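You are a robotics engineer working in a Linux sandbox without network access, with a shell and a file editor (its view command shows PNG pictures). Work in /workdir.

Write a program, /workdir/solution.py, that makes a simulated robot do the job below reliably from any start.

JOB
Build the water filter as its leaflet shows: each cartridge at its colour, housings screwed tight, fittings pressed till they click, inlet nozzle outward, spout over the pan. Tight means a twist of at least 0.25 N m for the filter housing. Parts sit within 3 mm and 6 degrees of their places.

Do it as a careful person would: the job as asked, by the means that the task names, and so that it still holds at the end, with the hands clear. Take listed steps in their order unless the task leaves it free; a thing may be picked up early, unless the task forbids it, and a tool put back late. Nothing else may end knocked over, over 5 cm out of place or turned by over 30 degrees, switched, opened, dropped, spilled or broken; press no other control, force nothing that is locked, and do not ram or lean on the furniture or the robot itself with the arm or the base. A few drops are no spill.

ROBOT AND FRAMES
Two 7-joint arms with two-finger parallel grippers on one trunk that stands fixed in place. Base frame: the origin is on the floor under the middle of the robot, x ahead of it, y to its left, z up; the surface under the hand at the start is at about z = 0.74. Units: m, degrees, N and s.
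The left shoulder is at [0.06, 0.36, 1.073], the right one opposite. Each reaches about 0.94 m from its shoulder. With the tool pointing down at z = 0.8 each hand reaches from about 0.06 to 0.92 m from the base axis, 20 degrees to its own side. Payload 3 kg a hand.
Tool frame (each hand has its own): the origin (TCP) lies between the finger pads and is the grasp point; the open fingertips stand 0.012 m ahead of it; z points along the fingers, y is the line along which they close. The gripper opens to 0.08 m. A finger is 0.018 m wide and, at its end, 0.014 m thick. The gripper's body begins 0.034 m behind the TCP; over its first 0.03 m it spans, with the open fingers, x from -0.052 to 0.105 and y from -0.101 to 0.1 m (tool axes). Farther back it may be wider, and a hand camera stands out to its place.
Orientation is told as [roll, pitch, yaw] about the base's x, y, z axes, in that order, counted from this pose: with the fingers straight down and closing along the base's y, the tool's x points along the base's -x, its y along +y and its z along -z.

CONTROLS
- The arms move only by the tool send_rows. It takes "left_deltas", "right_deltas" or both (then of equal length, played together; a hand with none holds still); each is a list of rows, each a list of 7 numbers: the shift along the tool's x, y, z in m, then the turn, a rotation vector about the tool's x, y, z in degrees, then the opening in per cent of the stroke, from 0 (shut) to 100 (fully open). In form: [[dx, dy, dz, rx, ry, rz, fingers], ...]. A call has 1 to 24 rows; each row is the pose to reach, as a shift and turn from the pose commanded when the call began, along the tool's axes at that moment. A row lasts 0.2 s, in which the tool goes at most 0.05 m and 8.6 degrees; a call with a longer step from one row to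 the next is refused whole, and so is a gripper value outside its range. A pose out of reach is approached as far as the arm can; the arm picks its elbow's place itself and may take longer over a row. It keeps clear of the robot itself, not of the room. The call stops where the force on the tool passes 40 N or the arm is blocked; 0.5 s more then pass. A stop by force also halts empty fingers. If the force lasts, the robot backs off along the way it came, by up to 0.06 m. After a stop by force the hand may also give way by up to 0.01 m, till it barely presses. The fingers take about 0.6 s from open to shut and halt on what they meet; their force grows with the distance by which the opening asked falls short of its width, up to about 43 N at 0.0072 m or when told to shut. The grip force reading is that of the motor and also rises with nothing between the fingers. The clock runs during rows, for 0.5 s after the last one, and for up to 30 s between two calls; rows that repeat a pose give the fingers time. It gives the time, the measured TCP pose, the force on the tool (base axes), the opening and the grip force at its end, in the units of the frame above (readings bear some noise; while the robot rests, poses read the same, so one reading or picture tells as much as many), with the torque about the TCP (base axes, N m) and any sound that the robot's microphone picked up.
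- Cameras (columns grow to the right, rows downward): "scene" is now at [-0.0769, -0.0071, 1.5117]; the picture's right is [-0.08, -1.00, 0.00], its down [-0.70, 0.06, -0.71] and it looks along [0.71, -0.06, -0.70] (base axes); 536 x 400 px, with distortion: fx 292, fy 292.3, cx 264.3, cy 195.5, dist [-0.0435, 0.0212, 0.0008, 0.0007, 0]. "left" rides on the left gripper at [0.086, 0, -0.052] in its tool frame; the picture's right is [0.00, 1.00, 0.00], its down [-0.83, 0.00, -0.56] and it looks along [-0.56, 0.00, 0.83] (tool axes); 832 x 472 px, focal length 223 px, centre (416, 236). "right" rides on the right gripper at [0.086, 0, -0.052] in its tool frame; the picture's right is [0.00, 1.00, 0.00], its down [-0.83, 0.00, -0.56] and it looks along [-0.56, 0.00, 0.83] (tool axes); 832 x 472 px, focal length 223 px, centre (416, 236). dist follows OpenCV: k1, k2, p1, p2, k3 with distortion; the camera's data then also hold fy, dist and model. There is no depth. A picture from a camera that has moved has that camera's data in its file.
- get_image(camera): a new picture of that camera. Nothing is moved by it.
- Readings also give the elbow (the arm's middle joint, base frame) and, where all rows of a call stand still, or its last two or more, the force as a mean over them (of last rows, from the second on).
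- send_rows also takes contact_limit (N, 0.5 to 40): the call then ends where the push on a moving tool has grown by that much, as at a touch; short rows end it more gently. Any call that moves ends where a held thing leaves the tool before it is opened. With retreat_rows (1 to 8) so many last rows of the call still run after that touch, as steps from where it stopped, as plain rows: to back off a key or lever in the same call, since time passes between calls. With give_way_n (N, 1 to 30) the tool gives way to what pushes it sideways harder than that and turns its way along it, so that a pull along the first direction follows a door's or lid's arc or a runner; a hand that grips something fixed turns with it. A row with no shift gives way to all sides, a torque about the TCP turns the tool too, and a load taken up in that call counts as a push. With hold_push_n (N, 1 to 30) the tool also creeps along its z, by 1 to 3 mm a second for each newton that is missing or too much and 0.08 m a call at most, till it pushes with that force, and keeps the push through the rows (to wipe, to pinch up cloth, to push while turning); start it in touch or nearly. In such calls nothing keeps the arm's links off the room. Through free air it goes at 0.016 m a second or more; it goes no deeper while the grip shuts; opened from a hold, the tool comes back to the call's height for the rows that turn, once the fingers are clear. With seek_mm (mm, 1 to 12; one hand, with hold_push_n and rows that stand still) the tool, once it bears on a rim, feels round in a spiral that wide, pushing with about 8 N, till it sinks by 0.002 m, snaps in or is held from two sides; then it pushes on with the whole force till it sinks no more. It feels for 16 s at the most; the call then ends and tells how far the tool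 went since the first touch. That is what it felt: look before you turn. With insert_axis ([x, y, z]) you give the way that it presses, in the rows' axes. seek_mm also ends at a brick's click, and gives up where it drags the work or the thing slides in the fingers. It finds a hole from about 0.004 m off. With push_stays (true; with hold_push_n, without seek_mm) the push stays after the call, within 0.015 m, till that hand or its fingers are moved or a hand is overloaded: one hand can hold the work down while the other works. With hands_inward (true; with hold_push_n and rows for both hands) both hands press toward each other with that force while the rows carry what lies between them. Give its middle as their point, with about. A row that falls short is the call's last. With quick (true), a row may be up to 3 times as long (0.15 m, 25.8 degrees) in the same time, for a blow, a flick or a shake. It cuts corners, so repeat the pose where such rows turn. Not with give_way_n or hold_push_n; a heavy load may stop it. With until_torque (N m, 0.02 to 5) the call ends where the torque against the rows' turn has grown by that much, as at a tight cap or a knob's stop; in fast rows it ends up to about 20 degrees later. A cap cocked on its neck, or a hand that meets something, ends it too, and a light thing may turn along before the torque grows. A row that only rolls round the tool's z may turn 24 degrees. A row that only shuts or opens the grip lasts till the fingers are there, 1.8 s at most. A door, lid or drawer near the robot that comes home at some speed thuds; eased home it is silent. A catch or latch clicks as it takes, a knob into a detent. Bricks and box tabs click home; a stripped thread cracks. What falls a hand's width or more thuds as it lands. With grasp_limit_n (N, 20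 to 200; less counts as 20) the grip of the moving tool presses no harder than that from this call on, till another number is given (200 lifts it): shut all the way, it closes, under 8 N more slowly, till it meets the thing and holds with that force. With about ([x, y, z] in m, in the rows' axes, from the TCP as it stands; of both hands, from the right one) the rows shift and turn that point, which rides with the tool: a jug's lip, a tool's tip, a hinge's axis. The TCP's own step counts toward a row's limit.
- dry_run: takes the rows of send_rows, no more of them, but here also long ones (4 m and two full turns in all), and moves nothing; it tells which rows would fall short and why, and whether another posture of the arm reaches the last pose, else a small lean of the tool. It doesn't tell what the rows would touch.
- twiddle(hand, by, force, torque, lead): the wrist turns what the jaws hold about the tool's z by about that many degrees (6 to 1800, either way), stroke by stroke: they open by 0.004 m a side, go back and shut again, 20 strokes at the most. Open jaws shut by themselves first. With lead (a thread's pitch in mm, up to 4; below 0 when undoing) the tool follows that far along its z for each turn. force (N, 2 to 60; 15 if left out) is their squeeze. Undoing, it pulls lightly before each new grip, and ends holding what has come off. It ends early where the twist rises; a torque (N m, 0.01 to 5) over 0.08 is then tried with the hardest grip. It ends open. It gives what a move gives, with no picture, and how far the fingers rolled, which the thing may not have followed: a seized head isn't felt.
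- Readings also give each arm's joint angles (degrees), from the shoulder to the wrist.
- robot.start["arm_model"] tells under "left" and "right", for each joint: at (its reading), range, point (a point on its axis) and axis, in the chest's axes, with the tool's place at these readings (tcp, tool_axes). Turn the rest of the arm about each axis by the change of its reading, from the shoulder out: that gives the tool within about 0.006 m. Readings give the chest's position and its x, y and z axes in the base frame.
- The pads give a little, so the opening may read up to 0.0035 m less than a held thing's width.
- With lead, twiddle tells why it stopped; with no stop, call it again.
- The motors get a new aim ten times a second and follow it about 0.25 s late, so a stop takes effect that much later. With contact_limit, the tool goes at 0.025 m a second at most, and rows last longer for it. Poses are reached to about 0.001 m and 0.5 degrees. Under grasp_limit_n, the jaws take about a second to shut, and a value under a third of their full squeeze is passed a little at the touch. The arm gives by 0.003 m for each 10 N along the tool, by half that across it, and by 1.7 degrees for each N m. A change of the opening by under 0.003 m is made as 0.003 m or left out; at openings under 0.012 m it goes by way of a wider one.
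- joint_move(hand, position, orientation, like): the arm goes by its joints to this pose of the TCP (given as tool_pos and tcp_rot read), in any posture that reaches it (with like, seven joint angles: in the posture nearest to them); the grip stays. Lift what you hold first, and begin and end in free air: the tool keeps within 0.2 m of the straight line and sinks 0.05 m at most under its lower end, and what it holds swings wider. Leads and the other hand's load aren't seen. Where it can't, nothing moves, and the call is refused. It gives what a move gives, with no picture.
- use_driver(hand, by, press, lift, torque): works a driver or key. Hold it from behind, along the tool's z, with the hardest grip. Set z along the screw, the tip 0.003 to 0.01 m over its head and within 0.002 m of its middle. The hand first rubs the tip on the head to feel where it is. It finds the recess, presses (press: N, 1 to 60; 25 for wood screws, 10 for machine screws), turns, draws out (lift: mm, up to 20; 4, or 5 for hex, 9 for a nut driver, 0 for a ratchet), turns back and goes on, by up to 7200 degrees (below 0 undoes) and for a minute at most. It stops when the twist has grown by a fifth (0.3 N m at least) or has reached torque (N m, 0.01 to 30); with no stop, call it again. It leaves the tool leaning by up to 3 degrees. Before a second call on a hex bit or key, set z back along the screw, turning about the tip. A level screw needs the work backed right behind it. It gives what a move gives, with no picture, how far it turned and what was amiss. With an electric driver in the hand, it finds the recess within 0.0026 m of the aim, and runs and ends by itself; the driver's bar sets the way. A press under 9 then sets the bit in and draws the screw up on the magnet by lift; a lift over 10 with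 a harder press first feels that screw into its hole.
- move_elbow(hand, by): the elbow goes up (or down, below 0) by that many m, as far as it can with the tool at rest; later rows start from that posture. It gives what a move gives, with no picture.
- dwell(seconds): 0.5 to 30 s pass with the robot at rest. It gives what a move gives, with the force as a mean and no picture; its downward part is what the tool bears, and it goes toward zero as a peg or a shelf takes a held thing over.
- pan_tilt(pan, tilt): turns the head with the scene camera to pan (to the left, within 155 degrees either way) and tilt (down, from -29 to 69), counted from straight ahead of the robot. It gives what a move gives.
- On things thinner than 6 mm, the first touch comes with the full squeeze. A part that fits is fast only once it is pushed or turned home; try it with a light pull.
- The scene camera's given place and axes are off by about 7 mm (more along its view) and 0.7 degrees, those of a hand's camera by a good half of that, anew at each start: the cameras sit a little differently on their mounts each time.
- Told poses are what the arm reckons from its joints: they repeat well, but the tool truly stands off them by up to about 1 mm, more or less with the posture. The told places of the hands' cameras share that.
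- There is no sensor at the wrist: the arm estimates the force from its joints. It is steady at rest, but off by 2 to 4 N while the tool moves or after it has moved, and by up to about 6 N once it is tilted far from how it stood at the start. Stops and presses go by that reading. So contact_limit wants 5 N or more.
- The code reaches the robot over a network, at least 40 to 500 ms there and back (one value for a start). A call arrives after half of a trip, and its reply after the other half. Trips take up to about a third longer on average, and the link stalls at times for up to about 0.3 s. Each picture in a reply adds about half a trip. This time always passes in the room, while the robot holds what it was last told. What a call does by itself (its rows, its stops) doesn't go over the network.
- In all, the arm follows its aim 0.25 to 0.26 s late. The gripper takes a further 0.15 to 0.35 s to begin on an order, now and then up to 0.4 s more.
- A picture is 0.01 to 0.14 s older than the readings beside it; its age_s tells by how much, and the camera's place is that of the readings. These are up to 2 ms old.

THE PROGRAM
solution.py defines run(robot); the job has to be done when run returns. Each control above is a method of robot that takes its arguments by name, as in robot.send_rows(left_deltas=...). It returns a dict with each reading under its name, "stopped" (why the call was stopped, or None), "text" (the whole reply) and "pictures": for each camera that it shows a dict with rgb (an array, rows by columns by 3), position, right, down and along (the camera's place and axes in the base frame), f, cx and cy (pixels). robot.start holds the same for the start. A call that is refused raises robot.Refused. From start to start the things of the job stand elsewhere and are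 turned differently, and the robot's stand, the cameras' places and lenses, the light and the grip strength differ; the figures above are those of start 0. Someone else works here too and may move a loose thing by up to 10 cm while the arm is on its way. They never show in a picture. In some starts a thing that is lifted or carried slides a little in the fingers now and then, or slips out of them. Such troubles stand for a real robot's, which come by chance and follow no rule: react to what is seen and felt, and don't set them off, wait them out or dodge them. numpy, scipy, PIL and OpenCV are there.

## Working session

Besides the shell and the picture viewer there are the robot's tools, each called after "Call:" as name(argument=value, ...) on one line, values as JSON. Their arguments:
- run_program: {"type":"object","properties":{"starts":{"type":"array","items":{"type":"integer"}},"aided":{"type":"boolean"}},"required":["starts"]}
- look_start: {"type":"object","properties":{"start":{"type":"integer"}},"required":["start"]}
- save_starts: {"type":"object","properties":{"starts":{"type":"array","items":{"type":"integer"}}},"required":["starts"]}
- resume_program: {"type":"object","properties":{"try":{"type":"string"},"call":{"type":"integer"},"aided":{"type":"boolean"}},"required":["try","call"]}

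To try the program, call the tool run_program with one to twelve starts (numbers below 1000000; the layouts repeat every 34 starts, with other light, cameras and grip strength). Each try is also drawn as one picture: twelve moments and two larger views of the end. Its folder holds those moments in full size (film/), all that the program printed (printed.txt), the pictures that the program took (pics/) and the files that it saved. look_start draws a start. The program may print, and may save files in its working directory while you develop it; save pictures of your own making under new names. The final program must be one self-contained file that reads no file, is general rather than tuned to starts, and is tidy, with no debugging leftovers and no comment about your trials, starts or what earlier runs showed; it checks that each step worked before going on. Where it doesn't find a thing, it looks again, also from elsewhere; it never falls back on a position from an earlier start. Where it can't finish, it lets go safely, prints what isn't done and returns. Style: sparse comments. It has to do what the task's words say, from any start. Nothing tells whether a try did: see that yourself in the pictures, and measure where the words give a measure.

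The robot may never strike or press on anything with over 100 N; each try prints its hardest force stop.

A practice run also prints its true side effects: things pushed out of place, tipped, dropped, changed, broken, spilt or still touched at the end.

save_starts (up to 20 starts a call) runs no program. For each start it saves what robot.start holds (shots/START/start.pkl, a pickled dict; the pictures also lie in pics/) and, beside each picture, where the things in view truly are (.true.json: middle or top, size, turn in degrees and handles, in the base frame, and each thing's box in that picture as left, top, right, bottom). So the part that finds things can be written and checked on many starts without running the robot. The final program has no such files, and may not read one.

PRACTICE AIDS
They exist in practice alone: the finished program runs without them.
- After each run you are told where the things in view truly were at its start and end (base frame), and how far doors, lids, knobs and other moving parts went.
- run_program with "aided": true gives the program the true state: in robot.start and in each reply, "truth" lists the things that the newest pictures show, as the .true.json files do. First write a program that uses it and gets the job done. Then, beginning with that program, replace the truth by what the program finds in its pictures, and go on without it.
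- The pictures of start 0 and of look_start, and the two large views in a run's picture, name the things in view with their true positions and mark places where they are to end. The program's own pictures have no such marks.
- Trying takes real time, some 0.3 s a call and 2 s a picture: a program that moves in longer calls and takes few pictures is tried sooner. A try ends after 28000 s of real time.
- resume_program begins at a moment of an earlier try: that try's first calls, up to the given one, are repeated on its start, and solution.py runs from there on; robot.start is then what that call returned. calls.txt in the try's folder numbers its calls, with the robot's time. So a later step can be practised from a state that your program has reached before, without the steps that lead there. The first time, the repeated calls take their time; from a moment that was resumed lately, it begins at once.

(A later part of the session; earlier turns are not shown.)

```bash
cd /workdir; cat src/a_geom.py src/b_models.py src/c_vision.py
```

```text
import collections
import contextlib
import copy
import itertools

import cv2
import numpy as np
from scipy import ndimage
from scipy.spatial.transform import Rotation

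# Geometry. Poses are 4x4 matrices, single or stacked; shapes are written in mm and held in m.

X, Y, Z = np.eye(3)
SAME = np.eye(4)
RANDOM = np.random.default_rng(0)


def norm(v):
    return np.linalg.norm(v, axis=-1)


def unit(v):
    return v / (norm(v)[..., None] + 1e-12)


def frame(R=np.eye(3), p=(0, 0, 0)):
    T = np.tile(SAME, np.broadcast_shapes(np.shape(R)[:-2], np.shape(p)[:-1]) + (1, 1))
    T[..., :3, :3], T[..., :3, 3] = R, p
    return T


def place(T):
    return T[..., :3, 3]


def shift(*p):
    return frame(p=p[0] if len(p) == 1 else p)


def lifted(poses, height):
    return shift(Z * np.asarray(height)[..., None]) @ poses


def spin(vector):
    vector = np.asarray(vector, float)
    return frame(Rotation.from_rotvec(vector.reshape(-1, 3)).as_matrix().reshape(*vector.shape, 3))


def turn(axis, degrees):
    return spin(unit(np.asarray(axis, float)) * np.radians(degrees)[..., None])


def inverse(T):
    R = T[..., :3, :3].swapaxes(-1, -2)
    return frame(R, -(R @ T[..., :3, 3:])[..., 0])


def apply(T, points):
    return np.asarray(points) @ T[..., :3, :3].swapaxes(-1, -2) + (place(T) if T.ndim == 2 else place(T)[..., None, :])


def rotvec(T):
    return Rotation.from_matrix(T[..., :3, :3].reshape(-1, 3, 3)).as_rotvec().reshape(*T.shape[:-2], 3)


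def angle(a, b):
    return np.degrees(np.arccos(np.clip((unit(a) * unit(b)).sum(-1), -1, 1)))


def swing(a, b):
    """The smallest turn that takes direction a to direction b."""
    return turn(np.cross(a, b) + 1e-9 * np.cross(a, [0.6, 0.8, 1e-3]), angle(a, b))


def about(point, T):
    return shift(point) @ T @ shift(-np.asarray(point))


def nudge(T, step):
    """T shifted by step[:3] and turned about its own origin by step[3:], along the outer axes."""
    return shift(step[..., :3]) @ about(place(T), spin(step[..., 3:])) @ T


def between(a, b, share):
    step = np.r_[place(b) - place(a), rotvec(b @ inverse(a))]
    return nudge(a, np.asarray(share)[..., None] * step)


def spread(half, step):
    n = max(1, int(2 * half / step))
    return (np.arange(n) + 0.5) / n * 2 - 1


def circle(radius, step, least=6):
    a = np.linspace(0, 2 * np.pi, max(least, int(2 * np.pi * radius / step)), endpoint=False)
    return np.c_[np.cos(a), np.sin(a), a * 0]


class Solid:
    """A box, or a cylinder along its own z that may be hollow."""

    def __init__(self, pose, half, colour, is_round=False, bore=0.0):
        self.pose, self.half, self.colour, self.is_round, self.bore = pose, np.array(half), colour, is_round, bore

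    def moved(self, T):
        return Solid(T @ self.pose, self.half, self.colour, self.is_round, self.bore)

    def local(self, points):
        return (points - place(self.pose)) @ self.pose[:3, :3]

    def corners(self):
        return apply(self.pose, self.half * list(itertools.product((-1, 1), repeat=3)))

    def distance(self, points):
        x, y, z = np.moveaxis(self.local(points), -1, 0)
        if self.is_round:
            radius = np.sqrt(x * x + y * y)
            x, y = np.maximum(radius - self.half[0], (self.bore or -1) - radius), -1
        else:
            x, y = abs(x) - self.half[0], abs(y) - self.half[1]
        z = abs(z) - self.half[2]
        outside = np.sqrt(np.maximum(x, 0) ** 2 + np.maximum(y, 0) ** 2 + np.maximum(z, 0) ** 2)
        return outside + np.minimum(np.maximum(np.maximum(x, y), z), 0)

    def cast(self, eye, rays, shrink=0.0):
        """The multiple of each ray at which it first meets the solid, or infinity."""
        o = np.moveaxis(self.local(eye), -1, 0)
        d = np.moveaxis(rays @ self.pose[:3, :3], -1, 0) + 1e-12
        half, enter, leave = self.half - shrink, -np.inf, np.inf
        for k in (2,) if self.is_round else (0, 1, 2):
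            middle, span = -o[k] / d[k], half[k] / abs(d[k])
            enter, leave = np.maximum(enter, middle - span), np.minimum(leave, middle + span)
        if self.is_round:
            square = d[0] ** 2 + d[1] ** 2
            middle = -(o[0] * d[0] + o[1] * d[1]) / square
            miss = o[0] ** 2 + o[1] ** 2 - middle ** 2 * square
            span = np.sqrt(np.maximum(half[0] ** 2 - miss, 0) / square)
            enter, leave = np.maximum(enter, middle - span), np.minimum(leave, middle + span)
            if self.bore:
                span = np.sqrt(np.maximum((self.bore + shrink) ** 2 - miss, 0) / square)
                enter = np.where(abs(enter - middle) < span, middle + span, enter)
        return np.where((enter < leave) & (enter > 0), enter, np.inf)

    def outline(self, eye, step):
        """Points and directions along the edges and the silhouette, hidden ones too."""
        points, along = [], []
        if self.is_round:
            for radius, end in itertools.product(filter(None, (self.half[0], self.bore)), (-1, 1)):
                ring = circle(radius, step, 12)
                points.append(ring * radius + Z * end * self.half[2])
                along.append(np.cross(Z, ring))
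            o, t = self.local(eye), spread(self.half[2], step)
            for side in (-1, 1):
                a = np.arctan2(o[1], o[0]) + side * np.arccos(min(1, self.half[0] / (np.hypot(o[0], o[1]) + 1e-9)))
                points.append(np.c_[t * 0 + np.cos(a), t * 0 + np.sin(a), t] * self.half)
                along.append(np.tile(Z, (len(t), 1)))
        else:
            for k, u, v in itertools.product(range(3), (-1, 1), (-1, 1)):
                t = spread(self.half[k], step)
                points.append(np.roll(np.c_[t, t * 0 + u, t * 0 + v], k, 1) * self.half)
                along.append(np.tile(np.eye(3)[k], (len(t), 1)))
        return apply(self.pose, np.vstack(points)), np.vstack(along) @ self.pose[:3, :3].T

    def patches(self, step):
        """Middles of small pieces of the surface, and their outward areas."""
        points, areas, (a, _, h) = [], [], self.half
        if self.is_round:
            heights = spread(h, step) * h
            for (radius, side), z in itertools.product(((a, 1), (self.bore, -1))[:1 + bool(self.bore)], heights):
                ring = circle(radius, step)
                points.append(ring * radius + Z * z)
                areas.append(ring * side * 4 * np.pi * radius * h / len(ring) / len(heights))
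            radii = (a + self.bore) / 2 + spread((a - self.bore) / 2, step) * (a - self.bore) / 2
            for radius, end in itertools.product(radii, (-1, 1)):
                ring = circle(radius, step, 3)
                points.append(ring * radius + Z * end * h)
                areas.append(ring * 0 + Z * end * 2 * np.pi * radius * (a - self.bore) / len(ring) / len(radii))
        else:
            for k, end in itertools.product(range(3), (-1, 1)):
                _, b, c = np.roll(self.half, -k)
                face = np.roll(list(itertools.product([end], spread(b, step), spread(c, step))), k, 1)
                points.append(face * self.half)
                areas.append(face * 0 + np.eye(3)[k] * end * 4 * b * c / len(face))
        return apply(self.pose, np.vstack(points)), np.vstack(areas) @ self.pose[:3, :3].T


def rod(a, b, diameter, colour='', bore=0.0):
    a, b = np.array(a) / 1e3, np.array(b) / 1e3
    half = diameter / 2e3, diameter / 2e3, norm(b - a) / 2
    return Solid(shift((a + b) / 2) @ swing(Z, unit(b - a)), half, colour, True, bore / 2e3)


def post(z0, z1, diameter, colour='', bore=0.0, at=(0, 0)):
    return rod((*at, z0), (*at, z1), diameter, colour, bore)


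def block(xs, ys, zs, colour=''):
    bounds = np.array([xs, ys, zs]) / 1e3
    return Solid(shift(bounds.mean(1)), abs(bounds[:, 1] - bounds[:, 0]) / 2, colour)


def moved(T, solids):
    return [solid.moved(T) for solid in solids]


def distance(solids, points):
    return np.min([solid.distance(points) for solid in solids], 0)


def cast(solids, eye, rays, shrink=0.0):
    return np.min([solid.cast(eye, rays, shrink) for solid in solids], 0)


class Cloud:
    """Points all over some solids, in small groups, for testing many poses against obstacles at once."""

    def __init__(self, solids, step):
        points = np.vstack([p for s in solids for p in (s.patches(step)[0], s.outline(X, step)[0])])
        self.points = points[distance(solids, points) > -1e-4]
        groups = [self.points]
        while len(groups[0]) > 24:
            groups = [half for g in groups for half in np.array_split(g[g[:, np.ptp(g, axis=0).argmax()].argsort()], 2)]
        self.groups = np.array([np.resize(g, groups[0].shape) for g in groups])
        self.middles = self.groups.mean(1)
        self.radii = norm(self.groups - self.middles[:, None]).max(1)

    def clearance(self, poses, obstacles, cap=0.02):
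        """The least distance to the obstacles at each pose; it is exact up to cap, unless they overlap by far."""
        poses = poses.reshape(-1, 4, 4)
        least, size = np.full(len(poses), cap), norm(self.points).max()
        for solid in obstacles:
            near = np.flatnonzero((solid.distance(place(poses)) < size + least) & (least > min(cap, 0) - 0.002))
            if len(near):
                n, g = np.nonzero(solid.distance(apply(poses[near], self.middles)) < self.radii + least[near, None])
                np.minimum.at(least, near[n], solid.distance(apply(poses[near[n]], self.groups[g])).min(1))
        return least


# The things. Places are in the frame of the filter's base: origin under its middle, z from the floor.

TABLE = 0.740
BOSSES = [(40, 125), (40, 40), (40, -45)]
RING_STANDS = [(-45, 340), (-45, 250), (50, -365)]


def tray(x, y, wall, zs, colour, at=(0, 0)):
    sides = [block((s * (x - wall), s * x), (-y, y), zs, colour) for s in (-1, 1)]
    sides += [block((wall - x, x - wall), (s * (y - wall), s * y), zs, colour) for s in (-1, 1)]
    return moved(shift(at[0] / 1e3, at[1] / 1e3, 0), sides)


SOCKETS = [post(780, 793, 18.5, 'grey', 12, (-50, 150)),
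           *[post(780, 791.3, 16.5, 'grey', 8.6, (-50, y)) for y in (110, 74, 44, 8, -24)],
           post(780, 791.4, 21.6, 'grey', 12.5, (-50, -66)), post(780, 797, 18.4, 'grey', 8.8, (45, -135)),
           *tray(34, 32, 3, (780, 784.4), 'grey', (-40, -135))]
MOUNTS = [solid for at in BOSSES for solid in (post(780, 791.7, 42.4, 'white', at=at), post(791.7, 808, 12.7, 'white', at=at))]
LABELS = [block((-5.75, 5.75), (y - 27.5, y + 27.5), (779.9, 780.3), colour)
          for (_, y), colour in zip(BOSSES, ('white', 'black', 'orange'))]
SLAB = [block((-81, 81), (-176, 176), (749, 779), 'any'), block((-79, 79), (-174, 174), (770, 780), 'pale')]
BOARD = [block((-90, 180), (-421, 421), (700, 749), 'board'),
         *[post(749, 760.5, 21, 'board', 8, (143, y)) for y in (128, 92, 48, 12, -45)],
         post(749, 761.2, 25, 'board', 12, (143, -110)), post(749, 767, 18, 'board', 8, (155, -185)),
         *[solid for (x, y), d, w in [(at, 42.6, 28) for at in RING_STANDS] + [((135, -330), 18, 18)]
           for solid in (post(749, 760, d, 'board', at=(x, y)), block((x - 5, x + 5), (y - w, y + w), (749, 758), 'board'))]]
ROOM = [block((-500, 500), (-660, 640), (600, 740), 'table'),
        block((0, 30), (-900, 900), (0, 310), 'any').moved(shift(0.239, 0, TABLE) @ turn(Y, 30)),
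        block((-600, 600), (635, 800), (0, 2000), 'any'),
        block((-74, 169), (-660, -441), (740, 820), 'any'), block((-107, 202), (-660, -474), (740, 840), 'any'),
        *[post(740, 820, 66, 'any', at=(x, -474)) for x in (-74, 169)]]
FIXED = ROOM + BOARD + SLAB + SOCKETS + MOUNTS + LABELS


def fingers(gap):
    g = gap * 500
    return [block((-x, x), (s * (g + y0), s * (g + y1)), zs, 'any') for s in (-1, 1) for x, y0, y1, zs in
            ((9, 0, 14, (-7, 12)), (10, 4, 19, (-14, -7)), (10.5, 5, 23, (-22, -14)), (10.5, 5, 26.5, (-40, -22)))]


def pads(gap):
    return [block((-9, 9), (s * gap * 500, s * (gap * 500 + 9)), (-5.2, 8.9), 'black') for s in (-1, 1)]


PALM = [block((-19, 19), (-99, 99), (-55, -41), 'any'), block((-23, 23), (-102, 102), (-112, -50), 'any'),
        block((-14, 14), (-93, 93), (-42, -34), 'any'), block((-31, 31), (-60, 60), (-112, -62), 'any'),
        block((-52, 0), (-19, 19), (-82, -46), 'any'),
        block((-10, 10), (-16, 16), (-26, -3.5), 'any').moved(shift(0.086, 0, -0.052) @ turn(Y, -34.3)),
        rod((28, 0, -95), (90, 0, -70), 24, 'any'), post(-170, -110, 92, 'any'),
        *[rod((0, 0, -138), (40, y, -138), 50, 'any') for y in (-95, 95)]]
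PALM_IN_VIEW = block((-19, 19), (-99, 99), (-55, -31), 'any')


def sphere_points(n):
    k = np.arange(n) + 0.5
    z, a = 1 - 2 * k / n, k * np.pi * (3 - 5 ** 0.5)
    return np.c_[np.sqrt(1 - z * z) * np.cos(a), np.sqrt(1 - z * z) * np.sin(a), z]


DIRECTIONS = sphere_points(160)


class Kind:
    """What a part looks like and how it can be held. It is written upright on z = 0 and kept about its middle.

    turns is how many places round z look alike (0: all); with ends, it is the same upside down; it lies on a side that faces flat.
    A grip is two ends of the line that the pads press on, the width there, and the closing axis (None: any across z).
    tips are grips that only do for carrying it somewhere, look is its shape to the eye where the solids are too rough for that.
    key is the colour that gives it away, upright how much likelier it stands than not, homes the stands made for it.
    """

    def __init__(self, name, solids, grips=(), key='', turns=0, ends=False, flat=X, upright=0.0, homes=(), tips=(), look=()):
        self.name, self.key, self.turns, self.ends, self.flat, self.upright = name, key, turns, ends, flat, upright
        heights = np.vstack([s.outline(X, 1)[0] for s in solids])[:, 2]
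        self.middle = (heights.min() + heights.max()) / 2
        self.solids = moved(shift(0, 0, -self.middle), solids)
        self.grips, self.tips = ([(np.array(line) / 1e3 - Z * self.middle, width / 1e3, axis) for line, width, axis in g] for g in (grips, tips))
        self.homes = [self.standing(*home) for home in homes]
        self.seen = moved(shift(0, 0, -self.middle), look) or [s for s in self.solids if s.colour != 'clear']
        step = np.sqrt(sum(norm(s.patches(0.01)[1]).sum() for s in self.seen) / 300)
        pieces = [(*s.patches(step), s.colour) for s in self.seen]
        points, areas = np.vstack([p for p, _, _ in pieces]), np.vstack([a for _, a, _ in pieces])
        outer = distance(self.seen, points + unit(areas) * 3e-4) > 0
        self.points, self.areas = points[outer].astype(np.float32), areas[outer].astype(np.float32)
        self.colours = np.concatenate([[c] * len(p) for p, _, c in pieces])[outer]
        lifted = self.points + unit(self.areas) * 3e-4
        self.open_to = np.isinf(cast(self.seen, lifted, DIRECTIONS[:, None]))
        self.cloud = Cloud(self.solids, max(0.003, step))
        self.radius = norm(self.cloud.points).max()

    def standing(self, x, y, z, yaw=0):
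        return shift(x / 1e3, y / 1e3, z / 1e3 + self.middle) @ turn(Z, yaw)
< truncated lines 331-542 >
...e-4
        points, along = points[keep], along[keep]
        if not len(points):
            return points, np.zeros((0, 2)), np.zeros(0), np.zeros(0)
        pixels = self.view.pixels(apply(relative, points))
        tangent = unit(self.view.pixels(apply(relative, points + along * 1e-4)) - pixels)
        normal = tangent[:, ::-1] * (-1, 1)
        steps = np.arange(-reach - 0.75, reach + 0.8, 0.25)
        line = (pixels - self.lo)[:, None] + normal[:, None] * steps[:, None]
        profile = sum(sample(self.smooth, line + tangent[:, None] * t) for t in (-1, 0, 1)) / 3
        slope = norm(profile[:, 4:] - profile[:, :-4])
        peaks = slope[:, 1:-1] * (slope[:, 1:-1] >= np.maximum(slope[:, 2:], slope[:, :-2]))
        k, rows = (peaks * np.exp(-(steps[3:-3] / reach) ** 2 / 2)).argmax(1), np.arange(len(points))
        a, b, c = (slope[rows, k + i] for i in range(3))
        offset = steps[k + 3] + np.clip((c - a) / (8 * (2 * b - a - c) + 1e-6), -0.2, 0.2)
        contrast = peaks[rows, k] / np.clip(profile.mean((1, 2)) / 110, 0.5, 1)
        return points, normal, offset, np.clip((contrast - 3) / 15, 0, 1)


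def align(pairs, relative, spread, reaches):
    """The numbers x, of about that spread, that lay outlines on edges, and the share of each outline that has an edge.

    Each pair is a window and some solids; relative(x) gives their poses in the cameras' frames.
    """
    x, spread = np.zeros(len(spread)), np.array(spread)
    for reach in reaches:
        poses = relative(x * spread)
        slopes = np.array([relative((x + 1e-3 * e) * spread) - poses for e in np.eye(len(x))]) / 1e-3
        rows = []
        for k, (window, solids) in enumerate(pairs):
            points, normal, offset, strength = window.edges(solids, poses[k], reach)
            q, dq = apply(poses[k], points), apply(slopes[:, k], points)
            flow = (dq[..., :2] - dq[..., 2:] * q[:, :2] / q[:, 2:]) / q[:, 2:] * window.view.lens[0, 0]
            rows.append(((flow * normal).sum(2).T, offset, strength))
        J, offset, strength = (np.concatenate(column) for column in zip(*rows))
        step = np.zeros(len(x))
        for _ in range(6):
            weight = 0.4 * strength / (1 + ((offset - J @ step) * 3 / reach) ** 2)
            step = np.linalg.solve(J.T @ (J * weight[:, None]) + np.eye(len(x)), J.T @ (weight * offset) - x)
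        x += step
    return x * spread, np.minimum(2 * strength, 1) * np.exp(-((offset - J @ step) / 0.8) ** 2)


def orientations(n):
    """Random turns: mostly as a part stands or lies, some quite free."""
    tilt = RANDOM.choice([0, 90, 180], n, p=[0.35, 0.6, 0.05]) + RANDOM.normal(0, 1, n) * RANDOM.choice([1, 12, 45], n)
    roll = RANDOM.choice([0, 90, 180, 270], n) + RANDOM.normal(0, 1, n) * RANDOM.choice([1, 15], n)
    return turn(Z, RANDOM.uniform(0, 360, n)) @ turn(Y, tilt) @ turn(Z, roll)


def mismatch(kind, a, b):
    """How far apart two poses of a part are: in m, and in degrees of a turn that shows."""
    R = (inverse(a) @ b)[..., :3, :3]
    tilt = angle(R[..., 2], Z)
    if kind.ends:
        tilt = np.minimum(tilt, 180 - tilt)
    twist = angle(R[..., 0], X) if kind.turns else 0
    return norm(place(a) - place(b)), np.maximum(tilt, np.minimum(twist, 180 - twist) if kind.turns == 2 else twist)


class Sighting:
    """A pose of a part, with how well its colours fill its shape and what share of its outline lies on edges."""

    def __init__(self, search, pose, matches):
        total, self.seen = search.agreement(pose[None])[:, 0]
        self.pose, self.merit, self.matches, self.lead = pose, search.merit(pose[None])[0], matches, 1
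        self.fill, self.edges = total / (self.seen + 0.05), matches.sum() / (len(matches) + 5)
        self.quality = (self.edges + min(self.fill, 0.4) / 4) * (self.merit > -0.15) * (self.seen > 0.3 * len(search.windows))


class Search:
    """Looks for one kind of part near one place, in several views."""

    def __init__(self, kind, views, known, centre, reach, loose=True):
        self.kind, radius = kind, reach + kind.radius
        windows = [w for w in (Window(view, known, centre, radius) for view in views) if not w.empty]
        shares = np.array([w.shows(centre + DIRECTIONS[::4] * kind.radius * 0.6).mean() for w in windows])
        scales = np.array([w.view.lens[0, 0] / max(0.06, apply(inverse(w.pose), centre)[2]) for w in windows])
        chosen = [k for k in np.argsort(-shares * scales)[:7] if shares[k] > 0.1]
        self.windows, self.sizes = [windows[k] for k in chosen], norm(kind.areas).sum() / 4 * scales[chosen] ** 2
        self.supports = [s for s in known if s.distance(centre) < radius] + ROOM[:1] if loose else []
        self.probes = kind.cloud.points[::len(kind.cloud.points) // 80 + 1]

    def agreement(self, poses):
        return sum(np.array(w.agreement(self.kind, poses)) / size for w, size in zip(self.windows, self.sizes))

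    def merit(self, poses):
        merit = self.agreement(poses)[0] / len(self.windows)
        if self.supports:
            gap = distance(self.supports, apply(poses, self.probes)).min(1)
            merit -= 40 * np.maximum(abs(gap - 0.0005) - 0.002, 0)
        return merit

    def climb(self, poses, size, doubt=lambda poses: 0):
        """Better poses by trial and error, the best first."""
        merit = self.merit(poses) - doubt(poses)
        for keep, scale in ((48, 1), (32, 0.7), (20, 0.5), (12, 0.4), (8, 0.3), (6, 0.2), (6, 0.12), (6, 0.08)):
            best = np.argsort(-merit)[:keep]
            poses, merit = poses[best], merit[best]
            n = max(10, min(60, 300 // len(best)))
            parents = np.repeat(poses, n, 0)
            steps = RANDOM.normal(0, size * scale, (len(parents), 6)) * (RANDOM.random((len(parents), 6)) < 0.55)
            pivots = apply(parents, self.kind.points[RANDOM.integers(len(self.kind.points), size=(len(parents), 1))])[:, 0]
            trials = shift(steps[:, :3]) @ about(pivots, spin(steps[:, 3:] * 1.5 / self.kind.radius)) @ parents
            merits = (self.merit(trials) - doubt(trials)).reshape(-1, n)
            best, better = merits.argmax(1) + np.arange(len(poses)) * n, merits.max(1) > merit
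            poses[better], merit[better] = trials[best[better]], merits.max(1)[better]
        return poses[np.argsort(-merit)]

    def refine(self, pose, spread=(0.003,) * 3 + (0.15,) * 3, axes=SAME, reaches=(3, 2.5, 2, 1.5, 1.5)):
        """Fit the outline; the spread of the pose counts along the given axes. Each view may be a little off."""
        cameras = inverse(np.array([w.pose for w in self.windows]))
        posed = lambda x: nudge(pose, (x[:6].reshape(2, 3) @ axes[:3, :3].T).ravel())
        play = [0.0004 if len(cameras) > 1 else 1e-6] * 3 * len(cameras)
        x, matches = align([(w, self.kind.seen) for w in self.windows],
                           lambda x: cameras @ shift(x[6:].reshape(-1, 3)) @ posed(x), [*spread, *play], reaches)
        return Sighting(self, posed(x), matches)

    def rivals(self, pose):
        """The same part in the same place, but the other way round."""
        flips = [turn(axis, 180) for axis in (X, Y, Z)[:3 if self.kind.turns == 1 else 2 if self.kind.turns else 1]]
        flips = flips * (not self.kind.ends) + [turn(Z, 90)] * (self.kind.turns == 2)
        return [pose @ flip for flip in flips]

    def settled(self, pose):
        """The nearest pose in which the part stands or lies flat on what is under it."""
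        pose = self.kind.levelled(pose)
        drop = cast(self.supports, apply(pose, self.probes) + Z * 0.01, -Z).min() - 0.01
        return shift(0, 0, -np.clip(drop, -0.01, 0.01)) @ pose

    def rested(self, found):
        """The fit with the part set down on its stand or on what is under it, if that looks about as good."""
        flat = self.kind.levelled(found.pose)
        askew = mismatch(self.kind, flat, found.pose)[1]
        alone = sum(s.distance(apply(found.pose, self.probes)).min() < 0.003 for s in self.supports) < 2
        for pose, level in [(flat, True)] * int(askew < 20) + [(found.pose, False)]:
            drop = cast(self.supports, apply(pose, self.kind.cloud.points) + Z * 0.004, -Z).min() - 0.004
            for home in self.kind.homes:
                if level and norm(place(pose) - place(home)) < 0.02 * (self.kind.turns or 0.25):
                    drop = pose[2, 3] - home[2, 3]
            if abs(drop) < 0.0035:
                other = self.refine(lifted(pose, -drop), (0.003, 0.003, 2e-5, *[3e-4 if level else 0.02] * 2, 0.1), reaches=(2.5, 2, 1.5))
                if other.edges > found.edges - (0.2 if alone else 0.12 if askew < 5 or not level else 0.03):
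                    return other
        return found

    def scores(self, found, given=()):
        most = max(len(f.matches) for f in found) + 5
        return [f.merit + 1.5 * (f.matches - 0.3).sum() / most + self.kind.upright * (f.pose[2, 2] > 0.7) +
                sum(0.08 * (askew < 25) - 6 * min(off, 0.02) for off, askew in (mismatch(self.kind, pose, f.pose) for pose in given))
                for f in found]

    def best(self, starts, given=()):
        """The best fit from the given poses and from many rough ones, with its lead over any other way of lying."""
        if not self.windows:
            return None
        picks = list(given)
        for pose in self.climb(starts, min(0.006, self.kind.radius / 4)) if len(starts) else ():
            if all(np.any(np.array(mismatch(self.kind, pose, other)) > (0.003, 15)) for other in picks):
                picks.append(pose)
        found = [self.refine(pose) for pose in picks[:len(given) + 3]]
        leader = lambda: found[np.argmax(self.scores(found, given))]
        if leader().edges < 0.22:
            return leader()
        found.append(self.refine(self.settled(leader().pose)))
        for rival in self.rivals(leader().pose):
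            found += [self.refine(pose) for pose in (rival, self.climb(rival[None], 0.003)[0])]
        if leader().edges < 0.5:
            found.append(self.refine(self.climb(leader().pose @ spin(RANDOM.normal(0, 0.3, (300, 3))), 0.003)[0]))
        for step in (X, -X, Y, -Y) if leader().edges < 0.65 else ():
            found.append(self.refine(self.settled(leader().pose @ shift(step * min(0.003, self.kind.radius / 10)))))
        best, scores = leader(), self.scores(found, given)
        others = [score for score, f in zip(scores, found) if mismatch(self.kind, best.pose, f.pose)[1] > 30]
        best.lead = max(scores) - max(others + [max(scores) - 1])
        return best

    def around(self, seed):
        """Rough poses that put some point of the key colour at the seed."""
        points = self.kind.points[self.kind.colours == self.kind.key]
        n = 1500 if self.kind.radius < 0.03 else 3000
        points = points[RANDOM.integers(len(points), size=(n, 2))].mean(1)
        return shift(seed + RANDOM.normal(0, 0.002, (n, 3))) @ orientations(n) @ shift(-points)


def hot_spots(windows, colour, grid, count):
    """Places on a grid where most views show an unexplained colour."""
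    total, seen = np.zeros((2, *grid.shape[:3]), np.float32)
    for window in windows:
        q = apply(inverse(window.pose).astype(np.float32), grid)
        index = window.index(window.view.pixels(q))
        shown = (q[..., 2] > 0.02) & (q[..., 2] < window.free.take(index))
        total += shown * window.evidence(colour).take(index)
        seen += shown
    heat = ndimage.gaussian_filter(np.maximum(total / (seen + 1) - 0.2, 0), 1)
    peaks = (heat == ndimage.maximum_filter(heat, 7)) & (heat > 0.015)
    return grid[peaks][np.argsort(-heat[peaks])[:count]]


def lattice(xs, ys, zs, step):
    axes = [np.arange(lo, hi + 1e-6, step) for lo, hi in (xs, ys, zs)]
    return np.stack(np.meshgrid(*axes, indexing='ij'), -1).astype(np.float32)


def find_base(views):
    """Where the filter's base stands, roughly, by matching its plan with the views laid flat; and how well it matches."""
    ground = lattice((0.25, 1.05), (-0.6, 0.6), (0.782, 0.782), 0.002)[:, :, 0]
    total, count = 0, 1e-3
    for view in views:
        window, points = Window(view, []), apply(view.arm.anchor, ground)
        shown = window.shows(points)[..., None]
        total, count = total + shown * sample(window.tints(), view.project(points)), count + shown
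    flat = (np.where(count > 0.5, total / count, TINTS['table'][:3]) * (1, 1, 0.4)).astype(np.float32)
    solids, found = BOARD[:1] + SLAB[1:] + SOCKETS + MOUNTS + LABELS, []
    above = lattice((-0.09, 0.09), (-0.2, 0.2), (1, 1), 0.002)[:, :, 0]
    for yaw in range(-20, 21, 2):
        top = np.argmin([s.moved(turn(Z, yaw)).cast(above, -Z) for s in solids], 0)
        plan = np.array([TINTS[s.colour][:3] for s in solids])[top] * (1, 1, 0.4)
        _, match, _, (column, row) = cv2.minMaxLoc(cv2.matchTemplate(flat, plan.astype(np.float32), cv2.TM_CCOEFF_NORMED))
        found.append((shift(*(ground[row, column] - above[0, 0])[:2], 0) @ turn(Z, yaw), match))
    return max(found, key=lambda f: f[1])


def calibrate(arm, views):
    """Set the camera's mount, its colour balance and the arm's anchor from views of the finger pads and of the base.

    It gives the share of their outlines that lie on edges.
    """
    still = copy.copy(views[0])
    still.hand, still.rgb = list, np.mean([view.rgb for view in views], 0)
    grip = Kind('pads', pads(still.gap))
    rest = still.tool @ shift(0, 0, grip.middle)
    found = arm.anchor @ rest
    still.rgb *= 34 / np.percentile(Window(still, [], place(found), grip.radius).smooth, 1, axis=(0, 1))
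    search = Search(grip, [still], [], place(found), 0.02, loose=False)
    for size in (0.005, 0.002, 0.0007):
        trials = found @ shift(RANDOM.normal(0, size, (1500, 3)))
        found = trials[search.merit(trials).argmax()]
    mount = arm.mount = shift(0, 0, grip.middle) @ inverse(found) @ still.pose

    base = find_base(views)[0]
    arm.anchor = inverse(base)
    pairs = [(Window(still, []), grip.solids)] * 4 + [(Window(v, SLAB + MOUNTS), SOCKETS + LABELS) for v in views]
    tools = inverse(np.array([window.view.tool for window, _ in pairs]))
    mounted = lambda x: shift(x[:3]) @ spin(x[3:6]) @ mount
    stood = lambda x: base @ shift(x[6:9]) @ spin(Z * x[9])
    things = lambda x: np.array([rest] * 4 + [stood(x) @ shift(play) for play in x[10:].reshape(-1, 3)])
    spread = [0.002] * 3 + [0.012] * 3 + [0.005] * 3 + [0.02] + [0.0002] * 3 * len(views)
    x, edges = align(pairs, lambda x: inverse(mounted(x)) @ tools @ things(x), spread, (6, 5, 4, 3, 3, 2, 2, 1.5, 1.5))
    arm.mount, arm.anchor = mounted(x), inverse(stood(x))

    bare = lattice((-0.035, -0.012), (-0.07, 0.15), (0.785, 0.785), 0.005).reshape(-1, 3)
    pale = np.vstack([sample(w.smooth, w.view.project(bare))[w.shows(bare)] for w, _ in pairs[4:]])
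    arm.balance = 1 / np.median(pale / pale.mean(1, keepdims=True), 0)
    return edges.mean()
```

```bash
cd /workdir; sed -n '92,165p' src/b_models.py; sed -n '1,146p' src/c_vision.py
```

```text
    def standing(self, x, y, z, yaw=0):
        return shift(x / 1e3, y / 1e3, z / 1e3 + self.middle) @ turn(Z, yaw)

    def levelled(self, pose):
        """The nearest pose in which the part could stand or lie on a level top."""
        up = pose[2, :3]
        sides = [self.flat, -self.flat] if self.turns else [unit(up * (1, 1, 0))]
        return pose @ swing(max([Z, -Z, *sides], key=lambda side: side @ up), up)

    def alike(self, pose):
        """Poses in which the part looks the same."""
        poses = pose @ turn(Z, np.arange(0, 360, 360 / (self.turns or 12)))
        return np.vstack([poses, poses @ turn(X, 180)]) if self.ends else poses

    def nearest(self, pose, other):
        """The pose that looks like the first and is turned least from the other."""
        pose = min(self.alike(pose), key=lambda T: norm(rotvec(T @ inverse(other))))
        return pose if self.turns else frame((swing(other[:3, 2], pose[:3, 2]) @ other)[:3, :3], place(pose))


def girth(z0, z1, width, axis=None):
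    return ((0, 0, z0), (0, 0, z1)), width, axis


def endwise(height, y=0):
    return ((0, y - 2.5, height / 2), (0, y + 2.5, height / 2)), height, Z


def wall(way, slant):
    middle, along = way * 24.2 + Z * 2, unit(Z + way * slant) * 2
    return (middle - along, middle + along), 6.5, unit(way - Z * slant)


def cartridge(name, body, caps):
    return Kind(name + ' cartridge', [post(0, 4, 32.6, caps, 14.5), post(4, 91, 32, body, 14.5), post(91, 95, 32.6, caps, 14.5)],
                [girth(4, 91, 32)], body, ends=True)


ARCH = [(0, 0, 39.5), (0, 0, 122.5), (-3.5, 0, 135.5), (-13, 0, 146.5), (-26, 0, 151.2), (-62, 0, 152.5), (-74, 0, 149.5),
        (-83, 0, 140), (-85.8, 0, 128.5), (-85.9, 0, 111.5)]
SPOUT = Kind('spout', [post(0, 16.5, 8, 'metal'), post(16.5, 39.5, 19, 'metal'), *[rod(a, b, 9.5, 'metal') for a, b in zip(ARCH, ARCH[1:])]],
             [girth(41.5, 122.5, 9.5, Y), girth(41.5, 122.5, 9.5, X), (((0, 0, 117.5), (-4, 0, 137.5)), 9.5, Y)],
             'metal', turns=1, flat=Y, homes=[(155, -185, 750.5, 15)])
LINK = Kind('link tube', [*[post(*sizes, 'white', at=(0, y)) for y in (-18, 18) for sizes in ((0, 9, 8), (9, 29, 15.2), (29, 30.8, 11))],
                          rod((0, -18, 22.8), (0, 18, 22.8), 10.2, 'blue')],
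            [girth(9, 29, 51.2, Y), (((0, -9, 22.8), (0, 9, 22.8)), 10.2, X), *[(((0, y, 9), (0, y, 29)), 15.2, X) for y in (-18, 18)]],
            'blue', turns=2, tips=[endwise(30.8, -18), endwise(30.8, 18)])
SIEVE = Kind('inlet sieve', [post(0, 26, 11, 'red')], [girth(0, 26, 11)], 'red', ends=True, tips=[endwise(26)])
VALVE = Kind('tap valve', [post(0, 10.3, 12, 'brass'), post(10.3, 21.7, 17.6, 'brass'), post(21.7, 32, 7.5, 'brass')],
             [girth(10.3, 21.7, 17.6)], 'brass', tips=[endwise(32)])
STOPPER = Kind('flush stopper', [post(0, 9, 8, 'black'), post(9, 24.7, 15.6, 'black')], [girth(9, 24.7, 15.6)], 'black',
               tips=[endwise(24.7)])
ELBOW = Kind('inlet elbow', [post(0, 28, 27, 'white', 20), post(28, 37.5, 27, 'white'), post(37.5, 40, 22.5, 'white'),
                             rod((0, 10, 32), (0, 27, 32), 13, 'white'), rod((0, 27, 32), (0, 30.7, 32), 11, 'red')],
             [girth(0, 37.5, 27), (((0, 8.6, 27), (0, 8.6, 37)), 44.2, Y)], 'white', turns=1, tips=[endwise(40)])
COLLAR = Kind('spout collar', [post(0, 5.5, 33, 'metal', 19.6), post(5.5, 9, 28, 'metal', 19.6)], [girth(0, 5.5, 33)],
              'metal', upright=0.15, homes=[(135, -330, 758)])
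PAN = Kind('drip pan', [block((-27.4, 27.4), (-25.3, 25.3), (0, 2.5), 'black'), *tray(29.7, 27.6, 2.3, (0, 18), 'black')],
           [girth(0, 18, 56, Y), girth(0, 18, 60, X)], 'black', turns=2, upright=0.15)
KNOB = Kind('tap knob', [post(0, 11, 29.5, 'blue', 8), post(11, 15, 29.5, 'blue'), post(15, 17, 26.5, 'blue')],
            [girth(0, 15, 29.5)], 'blue', upright=0.15)
HOOP = circle(1, 1, 20) * 25.7 + Z * 2
RING = Kind('sealing ring', [post(0, 4, 54.4, 'black', 45.2)], [wall(way, slant) for way in circle(1, 1, 24) for slant in (0, 0.33, -0.33)],
            'black', ends=True, homes=[(x, y, 758) for x, y in RING_STANDS],
            look=[rod(a, b, 5, 'black') for a, b in zip(HOOP, np.roll(HOOP, 1, 0))])
GRID = Kind('drip grid', [*[block((x - 2, x + 2), (-24, 24), (10, 12.5), 'metal') for x in range(-24, 25, 8)],
                          *[block((-26, 26), (s * 20, s * 23.5), (0, 10), 'metal') for s in (-1, 1)],
                          block((-10, 10), (-1.25, 1.25), (12.5, 24.5), 'metal')],
            [girth(12.5, 24.5, 2.5, Y), girth(0, 12.5, 48, Y)], 'metal', turns=2, upright=0.1)
CARTRIDGES = [cartridge('sediment', 'white', 'blue'), cartridge('carbon', 'black', 'white'), cartridge('mineral', 'orange', 'white')]
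HOUSING = Kind('filter housing', [post(0, 14, 55.3, 'blue', 46), post(14, 104.4, 51, 'clear', 46),
                                  post(104.4, 118, 55.3, 'blue'), post(118, 121, 51, 'blue')],
               [girth(104.4, 118, 55.3), girth(22, 103, 51)], 'blue')


# Seeing. Colours are told by warmth, greenness and brightness, as logarithms: their means, then their spreads.

TINTS = {'table': (0.5, -0.02, 4.2, 0.14, 0.025, 0.4), 'board': (0.54, 0.06, 4.7, 0.09, 0.025, 0.45),
         'pale': (-0.01, 0, 5.1, 0.035, 0.015, 0.3), 'grey': (-0.03, 0, 4.3, 0.05, 0.02, 0.4),
         'white': (0.12, 0, 5.0, 0.08, 0.02, 0.35), 'black': (0.15, 0.003, 3.55, 0.19, 0.03, 0.32),
         'blue': (-0.72, 0.08, 4.3, 0.2, 0.05, 0.5), 'red': (1.25, -0.37, 4.0, 0.22, 0.07, 0.5),
         'orange': (1.1, -0.02, 4.3, 0.16, 0.05, 0.45), 'brass': (1.45, 0.36, 4.1, 0.3, 0.07, 0.7),
         'shade': (0.3, 0.015, 4.6, 0.08, 0.02, 0.3), 'metal': (0.1, 0, 4.8, 0.13, 0.03, 0.55), 'clear': (-0.08, 0.02, 4.2, 0.2, 0.04, 0.5)}
COLOUR = {name: k for k, name in enumerate([*TINTS, 'any'])}


def likelihood(tints, colour):
    warm, green, bright, *spreads = TINTS[colour]
    across = tints[..., 1] - tints[..., 0] * (green / warm)
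    misses = (tints[..., 0] - warm, across, tints[..., 2] - bright)
    return (1 + sum((miss / s) ** 2 for miss, s in zip(misses, spreads)) / 5) ** -4 / float(np.prod(spreads))


def sample(image, pixels):
    flat = pixels.reshape(len(pixels), -1, 2).astype(np.float32)
    return cv2.remap(image, flat, None, cv2.INTER_LINEAR, borderMode=cv2.BORDER_REPLICATE).reshape(*pixels.shape[:-1], 3)


class View:
    """A picture of a hand camera."""

    def __init__(self, arm, picture):
        self.arm, self.rgb, self.tool, self.gap = arm, picture['rgb'], arm.told, arm.gap
        self.lens = np.array([[picture['f'], 0, picture['cx'] - 0.5], [0, picture['f'], picture['cy'] - 0.5], [0, 0, 1]])
        self.size = np.array(self.rgb.shape[1::-1])

    @property
    def pose(self):
        return self.arm.anchor @ self.tool @ self.arm.mount

    def pixels(self, points):
        """Where points in the camera's own frame show."""
        return (points @ self.lens.T)[..., :2] / np.maximum(points[..., 2:], 1e-3)

    def project(self, points):
        return self.pixels(apply(inverse(self.pose), points))

    def hand(self):
        return moved(self.arm.anchor @ self.tool, fingers(self.gap) + [PALM[1], PALM_IN_VIEW])

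    def bounds(self, corners):
        """The pixel bounds of a box, as (left, top), (right, bottom)."""
        q = apply(inverse(self.pose), corners)
        front, back = q[q[:, 2] > 0.005], q[q[:, 2] <= 0.005]
        if not len(front):
            return np.zeros((2, 2), int)
        cut = front[:, None] + (back - front[:, None]) * (front[:, None, 2:] - 0.005) / (front[:, None, 2:] - back[:, 2:])
        pixels = self.pixels(np.vstack([front, cut.reshape(-1, 3)]))
        return np.clip([pixels.min(0), pixels.max(0) + 2], 0, self.size).astype(int)

    def render(self, solids, lo, hi):
        """Depth and colour of the solids between two pixels."""
        pose = self.pose
        grid = np.dstack(np.broadcast_arrays(np.arange(lo[0], hi[0]), np.arange(lo[1], hi[1])[:, None], 1))
        rays = grid @ (pose[:3, :3] @ np.linalg.inv(self.lens)).T
        depth, colour = np.full(grid.shape[:2], 9.0), np.full(grid.shape[:2], COLOUR['any'])
        for solid in solids:
            a, b = np.clip(self.bounds(solid.corners()), lo, hi) - lo
            if (b > a).all():
                area = np.s_[a[1]:b[1], a[0]:b[0]]
                hit = solid.cast(place(pose), rays[area])
                colour[area][hit < depth[area]] = COLOUR[solid.colour]
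                depth[area] = np.minimum(depth[area], hit)
        return depth, colour


class Window:
    """Part of a view, set against what is known to be there."""

    def __init__(self, view, known, centre=None, radius=0.0):
        self.view, self.pose = view, view.pose
        self.lo, self.hi = np.zeros(2, int), view.size
        if centre is not None:
            self.lo, self.hi = view.bounds(Solid(shift(centre), [radius] * 3, '').corners())
        self.empty = (self.hi - self.lo < 4).any()
        if self.empty:
            return
        self.smooth = cv2.GaussianBlur(view.rgb[self.lo[1]:self.hi[1], self.lo[0]:self.hi[0]].astype(np.float32), (0, 0), 0.7)
        self.depth, self.behind = view.render(known + view.hand(), self.lo, self.hi)
        self.free = ndimage.minimum_filter(self.depth, 3) + 0.003
        self.free[[0, -1]] = self.free[:, [0, -1]] = 0
        self.maps = {}

    def tints(self):
        r, g, b = np.moveaxis(np.log(self.smooth * self.view.arm.balance.astype(np.float32) + 6), -1, 0)
        return np.dstack([r - b, g - (r + b) / 2, (r + g + b) / 3])

    def evidence(self, colour):
        """From -1 to 1: how much better the colour explains each pixel than the known things do."""
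        if not self.maps:
            tints = self.tints()
            each = np.array([likelihood(tints, name) for name in TINTS])
            each = np.concatenate([each, 3 * each.mean(0)[None]])
            known = ndimage.maximum_filter(np.take_along_axis(each, self.behind[None], 0)[0], 1)
            self.maps = {'tints': tints, 'known': known + 0.03 * each[-1]}
        if colour not in self.maps:
            chance = likelihood(self.maps['tints'], colour)
            if colour in ('white', 'metal'):
                chance += 0.4 * likelihood(self.maps['tints'], 'shade')
            self.maps[colour] = np.clip(np.log(chance / self.maps['known']) / 1.5, {'metal': -0.4, 'white': -0.7}.get(colour, -1), 1)
        return self.maps[colour]

    def index(self, pixels):
        inside = np.clip(pixels - self.lo + 0.5, 0, self.hi - self.lo - 1).astype(np.int32)
        return inside[..., 1] * self.depth.shape[1] + inside[..., 0]

    def shows(self, points):
        q = apply(inverse(self.pose), points)
        return (q[..., 2] > 0.02) & (q[..., 2] < self.free.take(self.index(self.view.pixels(q))))

    def agreement(self, kind, poses):
        """For each pose of a part: the evidence summed over its pixels, and how many pixels those are."""
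        relative = (inverse(self.pose) @ poses).astype(np.float32)
        eye = place(inverse(relative)).astype(np.float32)
        q = apply(relative, kind.points)
        index = self.index(self.view.pixels(q))
        area = np.maximum(eye @ kind.areas.T - (kind.areas * kind.points).sum(1), 0) * self.view.lens[0, 0] ** 2
        area *= kind.open_to[(eye @ DIRECTIONS.T).argmax(1)] * (q[..., 2] > 0.02) * (q[..., 2] < self.free.take(index))
        area /= np.maximum(q[..., 2], 0.02) ** 3
        total = sum((self.evidence(c).take(index[:, kind.colours == c]) * area[:, kind.colours == c]).sum(1)
                    for c in np.unique(kind.colours))
        return total, area.sum(1)

    def edges(self, solids, relative, reach):
        """Visible outline points of the solids, their normals in the picture, and the offset and strength of the edge there."""
        eye = place(inverse(relative))
        step = max(0.001, norm(eye - np.mean([place(s.pose) for s in solids], 0)) / 110)
        points, along = (np.vstack(x) for x in zip(*[s.outline(eye, step) for s in solids]))
        keep = self.shows(apply(self.pose @ relative, points))
        points, along = points[keep], along[keep]
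        keep = (cast(solids, eye, points - eye, 1e-4) > 0.999) & (distance(solids, points) > -1e-4)
        beside = np.cross(unit(points - eye), along) * 4e-4
        left, right = (cast(solids, eye, points + s * beside - eye) for s in (-1, 1))
        keep &= np.abs(np.minimum(left, 9) + np.minimum(right, 9) - 2) * norm(points - eye) > 2e-4
        points, along = points[keep], along[keep]
        if not len(points):
            return points, np.zeros((0, 2)), np.zeros(0), np.zeros(0)
        pixels = self.view.pixels(apply(relative, points))
        tangent = unit(self.view.pixels(apply(relative, points + along * 1e-4)) - pixels)
```

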